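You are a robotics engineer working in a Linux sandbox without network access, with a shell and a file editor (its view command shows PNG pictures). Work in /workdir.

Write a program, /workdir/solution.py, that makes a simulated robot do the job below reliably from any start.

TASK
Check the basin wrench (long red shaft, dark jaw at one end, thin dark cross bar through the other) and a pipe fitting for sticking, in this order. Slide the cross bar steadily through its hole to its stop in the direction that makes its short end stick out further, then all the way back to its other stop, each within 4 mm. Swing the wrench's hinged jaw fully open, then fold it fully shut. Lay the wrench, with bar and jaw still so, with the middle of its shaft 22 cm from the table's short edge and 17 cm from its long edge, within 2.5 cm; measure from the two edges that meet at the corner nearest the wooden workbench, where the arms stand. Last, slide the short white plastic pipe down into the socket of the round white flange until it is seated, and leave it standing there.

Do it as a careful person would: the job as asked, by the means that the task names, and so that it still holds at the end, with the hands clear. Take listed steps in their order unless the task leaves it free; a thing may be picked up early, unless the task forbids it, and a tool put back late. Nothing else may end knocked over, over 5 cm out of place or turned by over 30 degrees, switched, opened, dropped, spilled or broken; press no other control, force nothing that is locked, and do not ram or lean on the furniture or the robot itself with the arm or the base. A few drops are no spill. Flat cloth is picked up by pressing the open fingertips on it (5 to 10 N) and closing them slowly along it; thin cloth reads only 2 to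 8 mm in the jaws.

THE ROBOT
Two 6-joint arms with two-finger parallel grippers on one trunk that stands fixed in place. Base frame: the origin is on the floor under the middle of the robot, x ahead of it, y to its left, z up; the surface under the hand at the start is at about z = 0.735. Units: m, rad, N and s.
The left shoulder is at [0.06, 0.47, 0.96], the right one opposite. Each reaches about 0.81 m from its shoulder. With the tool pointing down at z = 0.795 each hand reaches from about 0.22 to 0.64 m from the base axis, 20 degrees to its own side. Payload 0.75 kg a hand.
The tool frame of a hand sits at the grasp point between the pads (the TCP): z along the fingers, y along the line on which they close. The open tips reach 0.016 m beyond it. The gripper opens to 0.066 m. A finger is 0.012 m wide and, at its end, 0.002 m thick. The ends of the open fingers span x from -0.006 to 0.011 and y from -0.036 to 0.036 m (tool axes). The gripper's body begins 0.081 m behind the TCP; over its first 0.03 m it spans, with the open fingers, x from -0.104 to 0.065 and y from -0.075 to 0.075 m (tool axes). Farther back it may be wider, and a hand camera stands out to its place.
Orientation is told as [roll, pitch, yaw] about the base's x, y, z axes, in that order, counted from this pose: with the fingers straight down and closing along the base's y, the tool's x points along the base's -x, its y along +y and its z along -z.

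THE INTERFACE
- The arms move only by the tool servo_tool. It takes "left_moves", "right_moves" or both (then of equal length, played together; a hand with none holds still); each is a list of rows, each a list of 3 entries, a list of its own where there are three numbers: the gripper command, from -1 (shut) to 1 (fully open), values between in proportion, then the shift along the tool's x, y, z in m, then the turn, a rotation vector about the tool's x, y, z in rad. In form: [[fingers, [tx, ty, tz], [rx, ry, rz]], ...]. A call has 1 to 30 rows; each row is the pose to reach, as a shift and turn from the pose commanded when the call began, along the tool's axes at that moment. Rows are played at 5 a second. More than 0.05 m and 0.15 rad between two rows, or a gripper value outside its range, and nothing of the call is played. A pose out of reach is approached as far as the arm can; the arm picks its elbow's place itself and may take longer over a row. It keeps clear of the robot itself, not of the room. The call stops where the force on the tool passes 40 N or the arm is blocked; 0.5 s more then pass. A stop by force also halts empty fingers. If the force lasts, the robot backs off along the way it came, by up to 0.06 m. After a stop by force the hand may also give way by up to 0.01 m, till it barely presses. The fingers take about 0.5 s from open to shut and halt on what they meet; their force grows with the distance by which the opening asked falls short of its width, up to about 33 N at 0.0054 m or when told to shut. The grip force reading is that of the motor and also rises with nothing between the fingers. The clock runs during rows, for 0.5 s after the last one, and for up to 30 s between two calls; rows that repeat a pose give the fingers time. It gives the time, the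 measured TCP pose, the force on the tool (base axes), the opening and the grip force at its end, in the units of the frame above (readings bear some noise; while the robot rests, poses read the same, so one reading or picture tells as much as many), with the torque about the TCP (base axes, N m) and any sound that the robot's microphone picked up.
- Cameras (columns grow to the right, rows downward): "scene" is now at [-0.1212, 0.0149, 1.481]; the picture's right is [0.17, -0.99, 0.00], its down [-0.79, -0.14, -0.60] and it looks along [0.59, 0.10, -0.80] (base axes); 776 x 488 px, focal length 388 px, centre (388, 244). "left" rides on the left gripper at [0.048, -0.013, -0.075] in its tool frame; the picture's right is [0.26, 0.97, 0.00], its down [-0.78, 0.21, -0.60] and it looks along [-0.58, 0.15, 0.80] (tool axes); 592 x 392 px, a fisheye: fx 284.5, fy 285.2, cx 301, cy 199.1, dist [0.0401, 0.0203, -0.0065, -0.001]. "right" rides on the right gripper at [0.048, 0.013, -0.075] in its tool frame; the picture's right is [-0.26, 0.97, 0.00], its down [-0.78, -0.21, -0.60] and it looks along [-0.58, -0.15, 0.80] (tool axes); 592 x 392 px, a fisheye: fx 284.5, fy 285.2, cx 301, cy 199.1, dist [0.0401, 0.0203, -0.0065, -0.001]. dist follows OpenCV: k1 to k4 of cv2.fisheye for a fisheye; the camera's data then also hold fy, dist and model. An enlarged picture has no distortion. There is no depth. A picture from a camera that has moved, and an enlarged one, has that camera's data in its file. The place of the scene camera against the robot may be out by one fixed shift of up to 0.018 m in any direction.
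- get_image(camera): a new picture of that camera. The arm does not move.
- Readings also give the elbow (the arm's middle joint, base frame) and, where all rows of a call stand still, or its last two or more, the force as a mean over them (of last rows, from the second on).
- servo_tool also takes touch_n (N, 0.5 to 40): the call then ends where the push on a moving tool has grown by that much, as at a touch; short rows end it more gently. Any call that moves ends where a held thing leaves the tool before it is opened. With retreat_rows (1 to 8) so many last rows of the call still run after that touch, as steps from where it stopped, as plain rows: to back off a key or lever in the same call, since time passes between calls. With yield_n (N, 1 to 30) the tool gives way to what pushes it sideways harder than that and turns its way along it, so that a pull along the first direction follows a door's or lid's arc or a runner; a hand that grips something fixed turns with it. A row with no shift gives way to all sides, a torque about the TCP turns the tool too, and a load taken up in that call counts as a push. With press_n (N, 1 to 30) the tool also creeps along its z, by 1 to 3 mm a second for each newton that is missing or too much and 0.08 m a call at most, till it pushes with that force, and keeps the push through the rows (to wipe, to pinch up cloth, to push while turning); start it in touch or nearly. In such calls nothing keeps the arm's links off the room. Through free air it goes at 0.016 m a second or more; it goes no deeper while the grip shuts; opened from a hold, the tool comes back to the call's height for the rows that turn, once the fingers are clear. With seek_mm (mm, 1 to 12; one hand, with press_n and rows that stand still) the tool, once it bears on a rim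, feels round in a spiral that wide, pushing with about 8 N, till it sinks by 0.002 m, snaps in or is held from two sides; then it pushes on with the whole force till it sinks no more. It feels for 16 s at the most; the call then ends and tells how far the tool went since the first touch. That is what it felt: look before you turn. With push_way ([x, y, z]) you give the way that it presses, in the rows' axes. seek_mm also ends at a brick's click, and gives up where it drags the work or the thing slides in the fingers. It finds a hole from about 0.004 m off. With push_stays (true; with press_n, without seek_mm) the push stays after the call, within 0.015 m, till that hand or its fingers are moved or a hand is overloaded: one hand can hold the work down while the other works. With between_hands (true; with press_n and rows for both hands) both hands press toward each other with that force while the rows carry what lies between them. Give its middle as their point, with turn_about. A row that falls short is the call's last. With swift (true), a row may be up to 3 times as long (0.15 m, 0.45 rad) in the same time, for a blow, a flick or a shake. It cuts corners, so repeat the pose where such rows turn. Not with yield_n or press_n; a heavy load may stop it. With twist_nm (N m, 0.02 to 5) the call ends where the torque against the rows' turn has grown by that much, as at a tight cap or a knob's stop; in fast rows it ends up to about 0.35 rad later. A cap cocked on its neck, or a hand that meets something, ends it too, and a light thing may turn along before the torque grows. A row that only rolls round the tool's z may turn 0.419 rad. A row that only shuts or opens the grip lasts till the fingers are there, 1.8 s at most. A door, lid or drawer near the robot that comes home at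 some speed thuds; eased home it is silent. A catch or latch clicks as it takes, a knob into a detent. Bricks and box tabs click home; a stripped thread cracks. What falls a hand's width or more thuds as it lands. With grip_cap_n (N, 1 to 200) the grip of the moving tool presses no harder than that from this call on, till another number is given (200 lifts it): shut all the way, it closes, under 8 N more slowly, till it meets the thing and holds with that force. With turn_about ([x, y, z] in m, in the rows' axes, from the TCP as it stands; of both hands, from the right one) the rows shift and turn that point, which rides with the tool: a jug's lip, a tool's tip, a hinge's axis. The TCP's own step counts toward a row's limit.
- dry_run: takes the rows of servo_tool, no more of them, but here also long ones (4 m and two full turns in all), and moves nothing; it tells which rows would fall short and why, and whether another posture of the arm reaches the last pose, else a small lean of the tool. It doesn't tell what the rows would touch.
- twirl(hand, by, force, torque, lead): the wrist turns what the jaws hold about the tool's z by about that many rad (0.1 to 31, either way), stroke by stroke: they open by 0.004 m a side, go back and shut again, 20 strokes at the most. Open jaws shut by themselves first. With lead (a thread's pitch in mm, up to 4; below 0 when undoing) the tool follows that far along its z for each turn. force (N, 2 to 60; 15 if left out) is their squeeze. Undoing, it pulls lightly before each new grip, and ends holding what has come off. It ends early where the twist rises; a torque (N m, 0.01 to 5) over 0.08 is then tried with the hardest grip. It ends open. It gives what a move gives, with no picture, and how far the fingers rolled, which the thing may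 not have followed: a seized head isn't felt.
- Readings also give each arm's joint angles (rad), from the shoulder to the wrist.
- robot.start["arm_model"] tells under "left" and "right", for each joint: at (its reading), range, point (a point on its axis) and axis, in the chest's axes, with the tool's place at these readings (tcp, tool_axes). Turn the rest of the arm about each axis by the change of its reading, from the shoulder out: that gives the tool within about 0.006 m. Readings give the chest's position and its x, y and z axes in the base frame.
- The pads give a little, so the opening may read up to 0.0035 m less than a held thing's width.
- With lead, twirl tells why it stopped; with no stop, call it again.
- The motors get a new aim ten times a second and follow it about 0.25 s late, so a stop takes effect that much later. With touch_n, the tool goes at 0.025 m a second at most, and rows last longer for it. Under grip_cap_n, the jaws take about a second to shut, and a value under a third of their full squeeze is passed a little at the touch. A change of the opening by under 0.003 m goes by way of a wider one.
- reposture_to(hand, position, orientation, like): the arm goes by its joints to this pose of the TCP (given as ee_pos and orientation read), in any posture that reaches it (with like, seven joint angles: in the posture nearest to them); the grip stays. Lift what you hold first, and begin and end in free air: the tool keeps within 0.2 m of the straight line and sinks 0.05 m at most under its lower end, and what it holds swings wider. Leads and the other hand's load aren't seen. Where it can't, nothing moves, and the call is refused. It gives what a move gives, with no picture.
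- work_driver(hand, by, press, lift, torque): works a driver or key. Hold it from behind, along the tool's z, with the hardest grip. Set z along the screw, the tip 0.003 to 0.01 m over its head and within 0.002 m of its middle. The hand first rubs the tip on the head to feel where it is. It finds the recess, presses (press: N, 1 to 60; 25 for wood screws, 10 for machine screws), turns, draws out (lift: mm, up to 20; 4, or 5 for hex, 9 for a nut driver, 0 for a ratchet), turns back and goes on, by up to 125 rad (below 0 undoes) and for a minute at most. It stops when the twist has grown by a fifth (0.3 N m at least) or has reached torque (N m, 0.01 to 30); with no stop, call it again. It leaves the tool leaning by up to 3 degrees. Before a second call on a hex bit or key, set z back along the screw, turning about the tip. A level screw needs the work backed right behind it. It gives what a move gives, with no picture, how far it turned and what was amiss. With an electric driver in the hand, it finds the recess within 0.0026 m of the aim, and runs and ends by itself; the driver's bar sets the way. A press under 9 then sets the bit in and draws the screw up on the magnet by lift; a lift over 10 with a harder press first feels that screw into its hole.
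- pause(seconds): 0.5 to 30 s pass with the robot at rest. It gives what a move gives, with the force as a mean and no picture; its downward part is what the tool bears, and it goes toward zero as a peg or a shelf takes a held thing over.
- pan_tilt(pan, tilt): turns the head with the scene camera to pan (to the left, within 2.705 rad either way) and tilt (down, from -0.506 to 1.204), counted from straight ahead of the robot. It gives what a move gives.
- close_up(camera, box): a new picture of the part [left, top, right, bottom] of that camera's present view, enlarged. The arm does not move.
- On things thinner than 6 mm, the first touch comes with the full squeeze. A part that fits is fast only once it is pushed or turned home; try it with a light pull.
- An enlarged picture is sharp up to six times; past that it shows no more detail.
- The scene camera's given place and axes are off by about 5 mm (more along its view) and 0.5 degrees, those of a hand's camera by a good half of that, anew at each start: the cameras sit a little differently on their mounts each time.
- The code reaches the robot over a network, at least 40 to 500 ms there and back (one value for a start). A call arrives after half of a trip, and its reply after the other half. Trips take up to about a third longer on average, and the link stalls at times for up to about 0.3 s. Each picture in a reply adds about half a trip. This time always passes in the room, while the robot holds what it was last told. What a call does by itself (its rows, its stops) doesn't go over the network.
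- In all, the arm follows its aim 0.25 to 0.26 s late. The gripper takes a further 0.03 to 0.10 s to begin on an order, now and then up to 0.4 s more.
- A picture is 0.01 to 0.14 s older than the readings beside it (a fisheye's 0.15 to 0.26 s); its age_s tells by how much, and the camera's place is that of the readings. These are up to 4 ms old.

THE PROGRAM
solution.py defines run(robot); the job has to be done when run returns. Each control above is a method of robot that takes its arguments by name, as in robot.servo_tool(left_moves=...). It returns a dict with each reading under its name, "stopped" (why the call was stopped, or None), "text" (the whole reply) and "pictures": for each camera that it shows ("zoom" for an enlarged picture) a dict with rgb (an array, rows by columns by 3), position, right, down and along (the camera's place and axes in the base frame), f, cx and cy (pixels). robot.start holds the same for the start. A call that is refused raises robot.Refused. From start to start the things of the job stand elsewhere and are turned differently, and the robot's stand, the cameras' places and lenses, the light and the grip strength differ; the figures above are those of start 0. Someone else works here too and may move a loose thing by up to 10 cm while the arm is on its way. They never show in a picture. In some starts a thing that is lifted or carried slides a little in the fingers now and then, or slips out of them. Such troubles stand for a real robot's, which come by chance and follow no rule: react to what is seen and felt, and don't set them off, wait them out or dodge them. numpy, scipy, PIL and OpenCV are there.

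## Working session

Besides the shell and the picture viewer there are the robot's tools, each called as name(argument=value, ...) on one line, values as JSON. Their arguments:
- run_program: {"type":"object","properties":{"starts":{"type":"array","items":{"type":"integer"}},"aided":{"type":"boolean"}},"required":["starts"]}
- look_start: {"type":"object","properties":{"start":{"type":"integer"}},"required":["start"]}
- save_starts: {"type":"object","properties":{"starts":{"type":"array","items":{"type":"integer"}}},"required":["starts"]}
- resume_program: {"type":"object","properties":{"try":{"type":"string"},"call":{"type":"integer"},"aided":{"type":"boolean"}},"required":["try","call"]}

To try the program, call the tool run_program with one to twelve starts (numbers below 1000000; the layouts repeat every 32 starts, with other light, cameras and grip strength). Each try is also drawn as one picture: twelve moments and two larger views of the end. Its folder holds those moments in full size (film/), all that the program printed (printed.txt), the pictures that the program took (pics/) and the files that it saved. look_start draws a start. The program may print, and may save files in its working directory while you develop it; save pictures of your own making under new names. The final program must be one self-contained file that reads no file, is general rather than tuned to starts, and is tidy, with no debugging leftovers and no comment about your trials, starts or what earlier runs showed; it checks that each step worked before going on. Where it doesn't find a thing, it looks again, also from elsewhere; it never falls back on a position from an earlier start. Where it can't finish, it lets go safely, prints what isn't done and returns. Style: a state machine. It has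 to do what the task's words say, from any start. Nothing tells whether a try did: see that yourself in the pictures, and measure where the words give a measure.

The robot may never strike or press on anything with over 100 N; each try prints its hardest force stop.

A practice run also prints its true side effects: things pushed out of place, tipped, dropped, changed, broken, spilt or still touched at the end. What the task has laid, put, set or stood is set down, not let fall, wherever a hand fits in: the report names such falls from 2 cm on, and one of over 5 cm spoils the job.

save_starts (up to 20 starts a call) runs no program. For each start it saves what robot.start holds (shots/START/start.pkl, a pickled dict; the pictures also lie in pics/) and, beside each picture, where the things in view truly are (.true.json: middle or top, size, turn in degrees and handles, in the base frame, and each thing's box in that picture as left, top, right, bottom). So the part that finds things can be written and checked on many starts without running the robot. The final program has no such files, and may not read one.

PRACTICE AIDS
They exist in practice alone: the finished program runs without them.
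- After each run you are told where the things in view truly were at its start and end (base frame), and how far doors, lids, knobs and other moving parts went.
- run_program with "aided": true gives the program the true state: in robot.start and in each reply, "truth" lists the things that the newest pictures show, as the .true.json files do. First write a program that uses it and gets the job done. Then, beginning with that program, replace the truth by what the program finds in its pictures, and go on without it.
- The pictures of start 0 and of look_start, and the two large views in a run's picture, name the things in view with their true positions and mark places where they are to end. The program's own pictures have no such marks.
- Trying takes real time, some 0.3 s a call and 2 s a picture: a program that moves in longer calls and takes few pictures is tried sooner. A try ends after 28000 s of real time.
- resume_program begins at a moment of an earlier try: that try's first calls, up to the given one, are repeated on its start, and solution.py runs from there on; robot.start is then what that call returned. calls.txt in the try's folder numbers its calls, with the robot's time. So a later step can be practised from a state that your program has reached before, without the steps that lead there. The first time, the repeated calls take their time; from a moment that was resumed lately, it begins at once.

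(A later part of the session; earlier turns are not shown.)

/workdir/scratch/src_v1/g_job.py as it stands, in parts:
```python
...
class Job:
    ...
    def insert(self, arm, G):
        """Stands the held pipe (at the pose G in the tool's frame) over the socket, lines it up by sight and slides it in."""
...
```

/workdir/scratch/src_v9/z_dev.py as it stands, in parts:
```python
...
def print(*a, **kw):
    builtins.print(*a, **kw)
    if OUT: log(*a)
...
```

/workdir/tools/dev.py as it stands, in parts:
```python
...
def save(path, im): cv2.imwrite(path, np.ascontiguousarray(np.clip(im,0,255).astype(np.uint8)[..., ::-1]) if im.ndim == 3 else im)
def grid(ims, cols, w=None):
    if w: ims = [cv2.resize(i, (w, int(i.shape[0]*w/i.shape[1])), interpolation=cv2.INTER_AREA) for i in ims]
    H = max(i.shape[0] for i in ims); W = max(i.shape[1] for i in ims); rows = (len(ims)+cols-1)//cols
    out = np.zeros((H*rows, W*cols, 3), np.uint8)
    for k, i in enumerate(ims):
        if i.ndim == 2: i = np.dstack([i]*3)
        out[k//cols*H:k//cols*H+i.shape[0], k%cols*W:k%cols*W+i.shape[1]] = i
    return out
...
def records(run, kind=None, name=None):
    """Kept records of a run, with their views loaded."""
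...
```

```bash
cd /workdir; cat tools/dev.py; awk '/== seat_pipe/{f=1} f' runs/058_start276/out.txt | cut -c1-220 | head -70
```

```text
import sys, glob, json, os
for _f in sorted(glob.glob(os.environ.get('SRC','/workdir/src')+'/[a-z]_*.py')): exec(compile(''.join('\n' if l.endswith('# final\n') else l for l in open(_f)), _f, 'exec'))
def save(path, im): cv2.imwrite(path, np.ascontiguousarray(np.clip(im,0,255).astype(np.uint8)[..., ::-1]) if im.ndim == 3 else im)
def grid(ims, cols, w=None):
    if w: ims = [cv2.resize(i, (w, int(i.shape[0]*w/i.shape[1])), interpolation=cv2.INTER_AREA) for i in ims]
    H = max(i.shape[0] for i in ims); W = max(i.shape[1] for i in ims); rows = (len(ims)+cols-1)//cols
    out = np.zeros((H*rows, W*cols, 3), np.uint8)
    for k, i in enumerate(ims):
        if i.ndim == 2: i = np.dstack([i]*3)
        out[k//cols*H:k//cols*H+i.shape[0], k%cols*W:k%cols*W+i.shape[1]] = i
    return out
def load_view(path):
    d = json.load(open(path[:-4]+'.json')); d['rgb'] = cv2.imread(path)[..., ::-1].copy(); return View(d)
def ortho(view, T, xr, yr, res):
    xs = np.arange(xr[0], xr[1], res); ys = np.arange(yr[1], yr[0], -res); A, B = np.meshgrid(xs, ys)
    uv = view.project(apply(T, np.dstack([A, B, 0*A]))).astype(np.float32)
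    return cv2.remap(view.rgb, uv[..., 0], uv[..., 1], cv2.INTER_CUBIC)
def marks(view, fit, v=0, scale=1):
    im = cv2.resize(view.rgb, None, fx=scale, fy=scale, interpolation=cv2.INTER_CUBIC)
    for m, h in zip(fit.marks, fit.hit):
        if m[0] == v: cv2.circle(im, tuple(((m[1:3]+0.5)*scale*8-4).astype(int).tolist()), 8, (0, 255, 0) if h > 0.4 else (0, 80, 255), -1, cv2.LINE_AA, 3)
    return im
def crop(im, uv, m=20, size=400):
    lo = uv.min(0)-m; hi = uv.max(0)+m; c = (lo+hi)/2; s = (hi-lo).max()
    M = np.array([[size/s, 0, size/2-c[0]*size/s], [0, size/s, size/2-c[1]*size/s]])
    return cv2.warpAffine(im, M, (size, size), flags=cv2.INTER_CUBIC)
def views_of(run, key='views'):
    D = pickle.load(open(f'/workdir/runs/{run}/log.pkl','rb')); out = []
    for d in D[key]:
        v = View.__new__(View); v.__dict__.update(d); v.white = whiteness(v.rgb); out.append(v)
    return out, D

_PICS = {}
def records(run, kind=None, name=None):
    """Kept records of a run, with their views loaded."""
    run = sorted(glob.glob(f'/workdir/runs/{run}*'))[0]
    out = []
    if run not in _PICS:
        _PICS[run] = [(p, json.load(open(p[:-4] + '.json'))) for p in sorted(glob.glob(run + '/pics/*zoom.png'))]
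    for r in pickle.load(open(run + '/log.pkl', 'rb')):
        if (kind and r['kind'] != kind) or (name and r.get('name') != name): continue
        views = []
        for m in r['views']:
            v = View.__new__(View); v.__dict__.update(m); v.features = None; v.rgb = None
            for p, j in _PICS[run]:
                if abs(j['f'] - m['f']) < 0.2 and norm(np.array(j['position']) - m['told'][:3, 3]) < 0.0003 and norm(np.array(j['along']) - m['told'][:3, 2]) < 0.002:
                    rgb = cv2.imread(p)[..., ::-1].copy()
                    if int(rgb.astype(np.int64).sum()) == m['sum']: v.rgb, v.path = rgb, p; break
            if v.rgb is None: continue
            if m['blind'] is not None: v.blind = np.unpackbits(m['blind'])[:v.rgb[..., 0].size].reshape(v.rgb.shape[:2]) > 0
            views.append(v)
        out.append({**r, 'views': views, 'run': os.path.basename(run)})
    return out
== seat_pipe W 414,35,745 y12 t0 | 0.0008 | -0.0 | P 396,-102,746 y132 t0 | F 476,-46,751 y-156 t0
plan white pipe 0 0.5 right [ 61.  53.  71. -32.  70. 124.]
   track white pipe []
Trouble: the white pipe is not where it was
== recover W 414,35,745 y12 t0 | 0.0008 | -0.0 | P 396,-102,746 y132 t0 | F 476,-46,751 y-156 t0
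== survey W 414,35,745 y12 t0 | 0.0008 | -0.0 | P 396,-102,746 y132 t0 | F 476,-46,751 y-156 t0
   track basin wrench [(0.37, 0.77, [-0.0, -0.0, 0.0, 0.0])]
   parts [0.63, 0.91, 0.81] [ 0.1  0.1  0.   0.8  0.2 12.6] slide 0.7 jaw 1.7 -0.0 0.88
   track flange [(0.71, 0.96, [-0.0, 0.0, 0.0, 0.0])]
   track white pipe [(0.42, 0.87, [0.0, -0.0, 0.0, -0.0])]
== seat_pipe W 414,35,745 y12 t0 | 0.0008 | -0.0 | P 396,-102,746 y132 t0 | F 476,-46,751 y-156 t0
plan white pipe 0 0.92 right [ 65.  53.  75. -43.  69. 138.]
   track white pipe [(0.01, 0.45, [6.0, 8.0, 0.0, 214.0])]
Trouble: the white pipe is not where it was
== recover W 414,35,745 y12 t0 | 0.0008 | -0.0 | P 396,-102,746 y132 t0 | F 476,-46,751 y-156 t0
== survey W 414,35,745 y12 t0 | 0.0008 | -0.0 | P 396,-102,746 y132 t0 | F 476,-46,751 y-156 t0
   track basin wrench [(0.22, 0.77, [0.0, 0.0, 0.0, -0.0])]
   parts [0.65, 0.9, 0.81] [ 0.1  0.1  0.   0.8  0.2 12.6] slide 0.7 jaw 1.7 -0.0 0.88
   track flange [(0.58, 0.96, [0.0, -0.0, 0.0, 0.0])]
   find white pipe [(0.46, 0.84, [0.399, -0.101]), (0.44, 0.83, [0.399, -0.101]), (0.41, 0.84, [0.399, -0.101]), (0.4, 0.83, [0.399, -0.101]), (0.38, 0.84, [0.399, -0.101])]
   track white pipe [(0.1, 0.74, [-7.0, -4.0, 0.0, 3.0])]
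   find white pipe [(0.22, 0.76, [0.435, 0.296]), (0.2, 0.83, [0.381, 0.251]), (0.17, 0.77, [0.47, 0.324]), (0.17, 0.63, [0.393, 0.261])]
== seat_pipe W 414,35,745 y12 t0 | 0.0008 | -0.0 | P 396,-102,746 y132 t0 | F 476,-46,751 y-156 t0
plan white pipe 0 0.65 left [ 43.  33. 115. -55.  39. 125.]
   track white pipe [(0.14, 0.64, [-32.0, -29.0, 0.0, 69.0])]
   track white pipe [(0.15, 0.73, [-28.0, -24.0, 0.0, -17.0])]
   track white pipe [(0.14, 0.63, [-27.0, -22.0, 0.0, 92.0])]
   track white pipe [(0.11, 0.68, [-26.0, -28.0, 0.0, 36.0])]
   track white pipe [(0.21, 0.61, [-25.0, -32.0, 0.0, 109.0])]
Trouble: the white pipe is not where it was
== recover W 414,35,745 y12 t0 | 0.0008 | -0.0 | P 396,-102,746 y132 t0 | F 476,-46,751 y-156 t0
== survey W 414,35,745 y12 t0 | 0.0008 | -0.0 | P 396,-102,746 y132 t0 | F 476,-46,751 y-156 t0
   track basin wrench [(0.21, 0.77, [0.0, -0.0, 0.0, 0.0])]
   parts [0.64, 0.91, 0.81] [ 0.1  0.1  0.   0.8  0.2 12.6] slide 0.7 jaw 1.7 -0.1 0.88
   track flange [(0.54, 0.96, [-0.0, 0.0, 0.0, 0.0])]
   track white pipe [(0.11, 0.56, [-24.0, -26.0, 0.0, 58.0])]
   find white pipe [(0.46, 0.84, [0.399, -0.101]), (0.46, 0.84, [0.399, -0.101]), (0.44, 0.82, [0.399, -0.101]), (0.4, 0.82, [0.399, -0.101]), (0.35, 0.82, [0.399, -0.101])]
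   find white pipe [(0.41, 0.81, [0.313, 0.183]), (0.28, 0.81, [0.317, 0.187]), (0.26, 0.66, [0.284, 0.191]), (0.26, 0.74, [0.301, 0.167])]
== seat_pipe W 414,35,745 y12 t0 | 0.0008 | -0.0 | P 396,-102,746 y132 t0 | F 476,-46,751 y-156 t0
plan white pipe 0 0.68 left [  31.   35.  111.   42.   50. -134.]
   track white pipe [(0.17, 0.61, [27.0, 27.0, 0.0, 42.0])]
Trouble: the white pipe is not where it was
== recover W 414,35,745 y12 t0 | 0.0008 | -0.0 | P 396,-102,746 y132 t0 | F 476,-46,751 y-156 t0
== survey W 414,35,745 y12 t0 | 0.0008 | -0.0 | P 396,-102,746 y132 t0 | F 476,-46,751 y-156 t0
   track basin wrench [(0.37, 0.77, [-0.0, 0.0, 0.0, 0.0])]
   parts [0.64, 0.91, 0.81] [ 0.1  0.1  0.   0.8  0.2 12.6] slide 0.7 jaw 1.7 0.1 0.88
   track flange [(0.58, 0.96, [-0.0, -0.0, 0.0, 0.0])]
   find white pipe [(0.5, 0.84, [0.399, -0.101]), (0.48, 0.83, [0.399, -0.101]), (0.46, 0.84, [0.399, -0.101]), (0.41, 0.83, [0.399, -0.101]), (0.25, 0.59, [0.393, -0.099])]
   track white pipe [(0.1, 0.74, [-7.0, -4.0, 0.0, 2.0])]
   find white pipe [(0.22, 0.78, [0.43, 0.31]), (0.21, 0.92, [0.408, 0.305]), (0.17, 0.61, [0.38, 0.252]), (0.16, 0.59, [0.375, 0.264])]
== seat_pipe W 414,35,745 y12 t0 | 0.0008 | -0.0 | P 396,-102,746 y132 t0 | F 476,-46,751 y-156 t0
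plan white pipe 0 0.68 left [  12.   46.   85.   23.   73. -147.]
   track white pipe [(0.05, 0.59, [-10.0, -2.0, 0.0, 16.0])]
Trouble: the white pipe is not where it was
== recover W 414,35,745 y12 t0 | 0.0008 | -0.0 | P 396,-102,746 y132 t0 | F 476,-46,751 y-156 t0
== survey W 414,35,745 y12 t0 | 0.0008 | -0.0 | P 396,-102,746 y132 t0 | F 476,-46,751 y-156 t0
   track basin wrench [(0.37, 0.76, [0.0, 0.0, 0.0, -0.0])]
   parts [0.63, 0.91, 0.81] [ 0.1  0.1  0.   0.8  0.2 12.6] slide 0.7 jaw 1.7 0.1 0.88
   track flange [(0.62, 0.97, [0.0, 0.0, 0.0, 0.0])]
   track white pipe [(0.1, 0.72, [-7.0, 1.0, 0.0, 8.0])]
   find white pipe [(0.47, 0.84, [0.399, -0.101]), (0.44, 0.83, [0.399, -0.101]), (0.43, 0.83, [0.399, -0.101]), (0.34, 0.66, [0.397, -0.103]), (0.25, 0.58, [0.387, -0.093])]
   track white pipe [(0.1, 0.74, [-7.0, -4.0, 0.0, 4.0])]
   find white pipe [(0.18, 0.63, [0.379, 0.252]), (0.18, 0.69, [0.412, 0.299]), (0.16, 0.62, [0.389, 0.274]), (0.16, 0.66, [0.457, 0.335])]
   find white pipe [(0.23, 0.77, [0.413, 0.302]), (0.22, 0.67, [0.309, 0.173]), (0.19, 0.65, [0.302, 0.168]), (0.18, 0.52, [0.276, 0.092])]
== seat_pipe W 414,35,745 y12 t0 | 0.0008 | -0.0 | P 396,-102,746 y132 t0 | F 476,-46,751 y-156 t0
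plan white pipe 0 0.65 left [ 45.  31. 121. -58.  37. 129.]
   track white pipe [(0.15, 0.78, [-26.0, -20.0, 0.0, 8.0])]
   track white pipe [(0.14, 0.7, [-11.0, -36.0, 0.0, 79.0])]
   track white pipe [(0.15, 0.61, [-27.0, -29.0, 0.0, 40.0])]
Trouble: the white pipe is not where it was
```

```bash
cd /workdir; cat src/e_bench.py; cat > scratch/m1.py <<'E'
import sys; sys.path.insert(0,'tools')
from dev import *
R = records('058_start276','track','white pipe')
for i,r in enumerate(R): print(i, r['x'].round(3), len(r['views']), r['views'][0].joints is not None, r['views'][0].path[-14:])
ims=[r['views'][0].rgb for r in R if r['views'][0].joints is not None][:6]
save('scratch/o.png', grid(ims,3,600))
E
python3 scratch/m1.py
```

```text
# ---------------------------------------------------------------- the table as the scene camera sees it

GOAL_FROM_EDGES = np.array([0.22, 0.17])
MAP_MIDDLE, MAP_CELLS, MAP_CELL = np.array([0.45, 0.0]), 330, 0.002
LOW_CLUTTER = 0.025


def signed_distance(mask):
    mask = mask.astype(np.uint8)
    return (cv2.distanceTransform(1 - mask, cv2.DIST_L2, 5) - cv2.distanceTransform(mask, cv2.DIST_L2, 5)) * MAP_CELL


def large(mask, area):
    """Those patches of a map that are larger than this."""
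    _, patches, stats, _ = cv2.connectedComponentsWithStats(mask)
    return (stats[:, cv2.CC_STAT_AREA] * MAP_CELL ** 2 > area)[patches] & (patches > 0)


class Bench:
    """The table, the job's things on it, and a map of all else that lies there."""

    def __init__(self, robot):
        self.robot = robot
        self.table, self.wrench, self.pipe, self.flange = Table(), Wrench(), Pipe(), Flange()
        self.things = [self.wrench, self.flange, self.pipe]
        self.whole = self.middles = self.goal = self.clutter = None
        self.lift = 0.0

    def look(self, middle=None, half=0.0):
        size = self.robot.start['pictures']['scene']['rgb'].shape[1::-1]
        box = [0, 0, *size]
        if middle is not None:
            uv = self.whole.project(np.c_[middle[:2] + TABLE_CORNERS * half, np.full(4, TABLE)])
            box = np.r_[np.clip(uv.min(0), 0, np.subtract(size, 60)), np.clip(uv.max(0), 60, size)].round().astype(int).tolist()
        view = View(self.robot.close_up(camera='scene', box=box)['pictures']['zoom'])
        view.pose = shifted(view.told, Z * self.lift)
        view.blind = view.hit(view.pixels(), STAND_TOP)[..., 0] < STAND_FRONT + 0.005
        return view

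    def lifted(self, views, lift):
        """Corrects the camera's height, in these views and in all later ones."""
        self.lift = lift
        for view in views:
            view.pose = shifted(view.told, Z * lift)
        return views

    def tiles(self):
        return [self.look(middle, (0.25, 0.3)) for middle in self.middles]

    def find_table(self, pan):
        def before_robot(places, yaws):
            return places[..., 0] - TABLE_HALF[0] * abs(np.cos(yaws)) - TABLE_HALF[1] * abs(np.sin(yaws)) > -0.1

        self.robot.pan_tilt(pan=pan, tilt=0.85)
        self.lift = 0.0
        self.middles = [turn(Z * pan) @ [0.43, y, 0] for y in (0, -0.3, 0.3)]
        self.whole = self.look()
        found = self.table.sightings([self.whole], np.array([0.6, 0]), 0.8, allowed=before_robot)
        if not found or found[0][1].support() < 0.4:
            raise Trouble('the table is not found')
        self.table.x = found[0][1].x

    def find_goal(self, tiles):
        """Corrects the camera's height by the wrench's length, then measures off the goal from the corner nearest the robot.
        A jaw that seems a little open is more likely a wrong length."""
        wrench, table = self.wrench, self.table
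        view = self.look(wrench.x, wrench.size + 0.01)
        pixel, trials = view.project(wrench.x[:3]), []
        for lift in np.arange(-10, 11) * 0.004:
            for _, fit in wrench.sightings(self.lifted([view], lift), view.hit(pixel, wrench.x[2]), 0.015, 0.03, count=2)[:1]:
                fit = wrench.refined([view], fit)
                trials.append((fit.support() - 0.6 * min(abs(fit.x[ANGLE]), 0.25), lift, fit.x))
        score, lift, x = max(trials, key=first_of, default=(0, None, None))
        if score < wrench.least_support - 0.15:
            raise Trouble('the wrench is unclear')
        spread = np.r_[0.01, 0.01, 0.005, wrench.spread[3:5], 0.005]
        fit = Fit(self.lifted([view], lift), wrench.bodies, wrench.poses, x, spread, (0.002, 0.001))
        wrench.x = np.r_[fit.x[:2], x[2], fit.x[3:]]
        table.x = table.fit(self.lifted([self.whole] + tiles, lift + x[2] - fit.x[2]), table.x).x
        corner = min(TABLE_CORNERS, key=lambda c: norm(apply(table.pose, [*c * TABLE_HALF, 0])[:2]))
        self.goal = apply(table.pose, [*corner * (TABLE_HALF - GOAL_FROM_EDGES), 0])
        log('table', table.x.round(4), round(float(fit.support()), 2), 'lift', round(self.lift, 4), 'goal', self.goal.round(4))  # dev

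    def on_table(self, places, yaws):
        return self.table.inside(places) > 0

    def confirm(self, thing):
        """Tells whether a close picture shows the thing at its last known place."""
        return thing.placed and thing.track([self.look(thing.x, thing.size + 0.01)])

    def find(self, thing, views, middles, radius):
        """Searches pictures for a thing, and takes the best place. The scene camera is not believed against a hand's."""
        found = [(score, fit, view) for view, middle in zip(views, middles)
                 for score, fit in thing.sightings([view], middle, radius, allowed=self.on_table)]
        log('   find', thing.name, [(round(float(s), 2), round(float(f.support()), 2), f.x[:2].round(3).tolist()) for s, f, _ in sorted(found, key=first_of, reverse=True)[:5]])  # dev
        for score, fit, view in sorted(found, key=first_of, reverse=True):
            believed = view.joints is not None or not thing.refuted(fit.x)
            if believed and score > thing.least_score and thing.merit(view, fit) > thing.least_support:
                thing.adopt([view], fit)
                thing.placed = True
                return True
        return False

    def map_clutter(self, views):
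        """Maps the distance to whatever else lies on the table, and to the big dark things, which are tall and overhang their shadows.
        A clear wrapping shows only as a slight dimming round its contents. What reaches up to the wrench may go on behind it."""
        size = 2 * MAP_CELLS + 1
        busy, dim, dark, black = np.zeros((4, size, size), np.uint8)
        for view in views:
            rgb, shown = view.from_above(MAP_MIDDLE, MAP_CELLS, MAP_CELL, TABLE)
            L = (np.log(rgb + 6.0) - np.log(view.white + 6.0)).astype(np.float32)
            light = L.mean(2)
            sharp = np.abs(light - cv2.GaussianBlur(light, (0, 0), 1.5)) > 0.09
            busy |= shown & (sharp | (np.ptp(L, axis=2) > 0.6) | (light < -1.7))
            dim |= shown & (np.abs(light - cv2.dilate(cv2.blur(light, (5, 5)), np.ones((41, 41))) + 0.32) < 0.17)
            dark |= shown & (L.max(2) < -0.8)
            black |= shown & (light < -1.6)
        own, shade = self.covered(views[0], self.things), self.covered(views[0], self.things, 0.7)
        s = np.arange(-MAP_CELLS, MAP_CELLS + 1) * MAP_CELL
        places = np.dstack([*np.meshgrid(s + MAP_MIDDLE[0], s + MAP_MIDDLE[1]), np.full(own.shape, TABLE)])
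        busy &= (self.table.inside(places) > 0.022) & (views[0].hit(views[0].project(places), STAND_TOP)[..., 0] > STAND_FRONT + 0.028)
        low = large(cv2.morphologyEx(busy * (1 - shade), cv2.MORPH_CLOSE, np.ones((5, 5))), 0.0001)
        low |= (signed_distance(low) < 0.014) & (busy > own)
        low |= (signed_distance(low) < 0.026) & (cv2.morphologyEx(dim, cv2.MORPH_OPEN, np.ones((4, 4))) > shade)
        dark |= signed_distance(cv2.medianBlur(black * low, 11)) < 0.012
        dark = large(cv2.medianBlur(dark * (1 - own) * (signed_distance(low) < 0.035), 11), 0.008)
        tall = signed_distance(signed_distance(dark) < 0.03) < -0.028
        low |= (signed_distance(low) < 0.016) & (self.covered(views[0], [self.wrench]) > 0)
        self.clutter = [(signed_distance(low) + 0.003, LOW_CLUTTER), (signed_distance(tall), TALL_CLUTTER)]

    def covered(self, view, things, shadow=0.0):
        """A map of what things hide from a view, with shadows that are so long for their height."""
        mask = np.zeros((2 * MAP_CELLS + 1,) * 2, np.uint8)
        for x, y, top, radius in np.vstack([thing.discs() for thing in things]):
            for point in view.hit(view.project([[x, y, TABLE], [x, y, top]]), TABLE):
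                cv2.circle(mask, self.cells(point).tolist(), int((radius + 0.009 + shadow * (top - TABLE)) / MAP_CELL), 1, -1)
        return mask

    def cells(self, points):
        return np.clip(np.round((points[..., :2] - MAP_MIDDLE) / MAP_CELL).astype(int) + MAP_CELLS, 0, 2 * MAP_CELLS)

    def clutter_gap(self, discs):
        """How far discs (x, y, the height of their bottom, radius) keep from the clutter."""
        c, r = self.cells(discs).T
        return min(np.maximum(distance[r, c] - discs[:, 3], discs[:, 2] - TABLE - top).min() for distance, top in self.clutter)

    def headroom(self, points):
        """How far points must keep over the table to pass the tall things; it falls off steeply beside them."""
        c, r = self.cells(points).T
        distance, top = self.clutter[-1]
        return top + 0.008 - 2 * np.maximum(distance[r, c] - 0.012, 0)

    def crowding(self, discs, *but, leeway=0.0):
        """Grows as discs near the clutter or the job's things."""
        others = np.vstack([np.zeros((0, 4))] + [thing.discs() for thing in self.things if thing not in but])
        return 0.5 * nearness(self.clutter_gap(discs) - leeway) + nearness(disc_gap(discs, others))

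    def exposure(self, discs):
        """Grows as a thing nears the table's rim or goes out of sight behind the robot's stand."""
        rim = (self.table.inside(discs) - discs[:, 3]).min()
        return nearness((rim - 0.01) / 4) + 0.3 * nearness((discs[:, 0].min() - STAND_FRONT - 0.02) / 4)


def disc_gap(discs, others):
    apart = norm(discs[:, None, :2] - others[:, :2]) - discs[:, None, 3] - others[:, 3]
    return np.maximum(apart, discs[:, None, 2] - others[:, 2]).min(initial=1.0)


def nearness(distance):
    return max(0.0, 1 - distance / 0.006) ** 2


0 [ 0.399 -0.101  0.746 -0.833] 1 False s/073_zoom.png
1 [ 0.399 -0.101  0.746 -0.834] 1 False s/085_zoom.png
2 [ 0.399 -0.101  0.746 -0.834] 1 False s/186_zoom.png
3 [ 0.399 -0.101  0.746 -0.834] 1 True s/188_zoom.png
4 [ 0.399 -0.101  0.746 -0.834] 1 False s/196_zoom.png
5 [ 0.399 -0.101  0.746 -0.834] 1 True s/198_zoom.png
6 [0.422 0.309 0.746 0.596] 1 False s/206_zoom.png
7 [0.435 0.296 0.746 0.638] 1 True s/210_zoom.png
8 [0.403 0.267 0.746 0.707] 1 True s/212_zoom.png
9 [0.375 0.243 0.746 0.69 ] 1 True s/215_zoom.png
10 [0.348 0.221 0.746 0.782] 1 True s/217_zoom.png
11 [0.321 0.193 0.746 0.817] 1 True s/219_zoom.png
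12 [0.321 0.193 0.746 0.817] 1 False s/226_zoom.png
13 [0.313 0.183 0.746 0.831] 1 True s/231_zoom.png
14 [0.422 0.309 0.746 0.596] 1 False s/238_zoom.png
15 [0.43  0.31  0.746 0.583] 1 True s/243_zoom.png
16 [0.43  0.31  0.746 0.583] 1 False s/251_zoom.png
17 [0.422 0.309 0.746 0.594] 1 False s/252_zoom.png
18 [0.413 0.302 0.746 0.608] 1 True s/259_zoom.png
19 [0.387 0.282 0.746 0.616] 1 True s/261_zoom.png
20 [0.376 0.246 0.746 0.695] 1 True s/263_zoom.png
21 [0.376 0.246 0.746 0.695] 1 False s/271_zoom.png
22 [0.316 0.18  0.746 0.85 ] 1 True s/275_zoom.png
```

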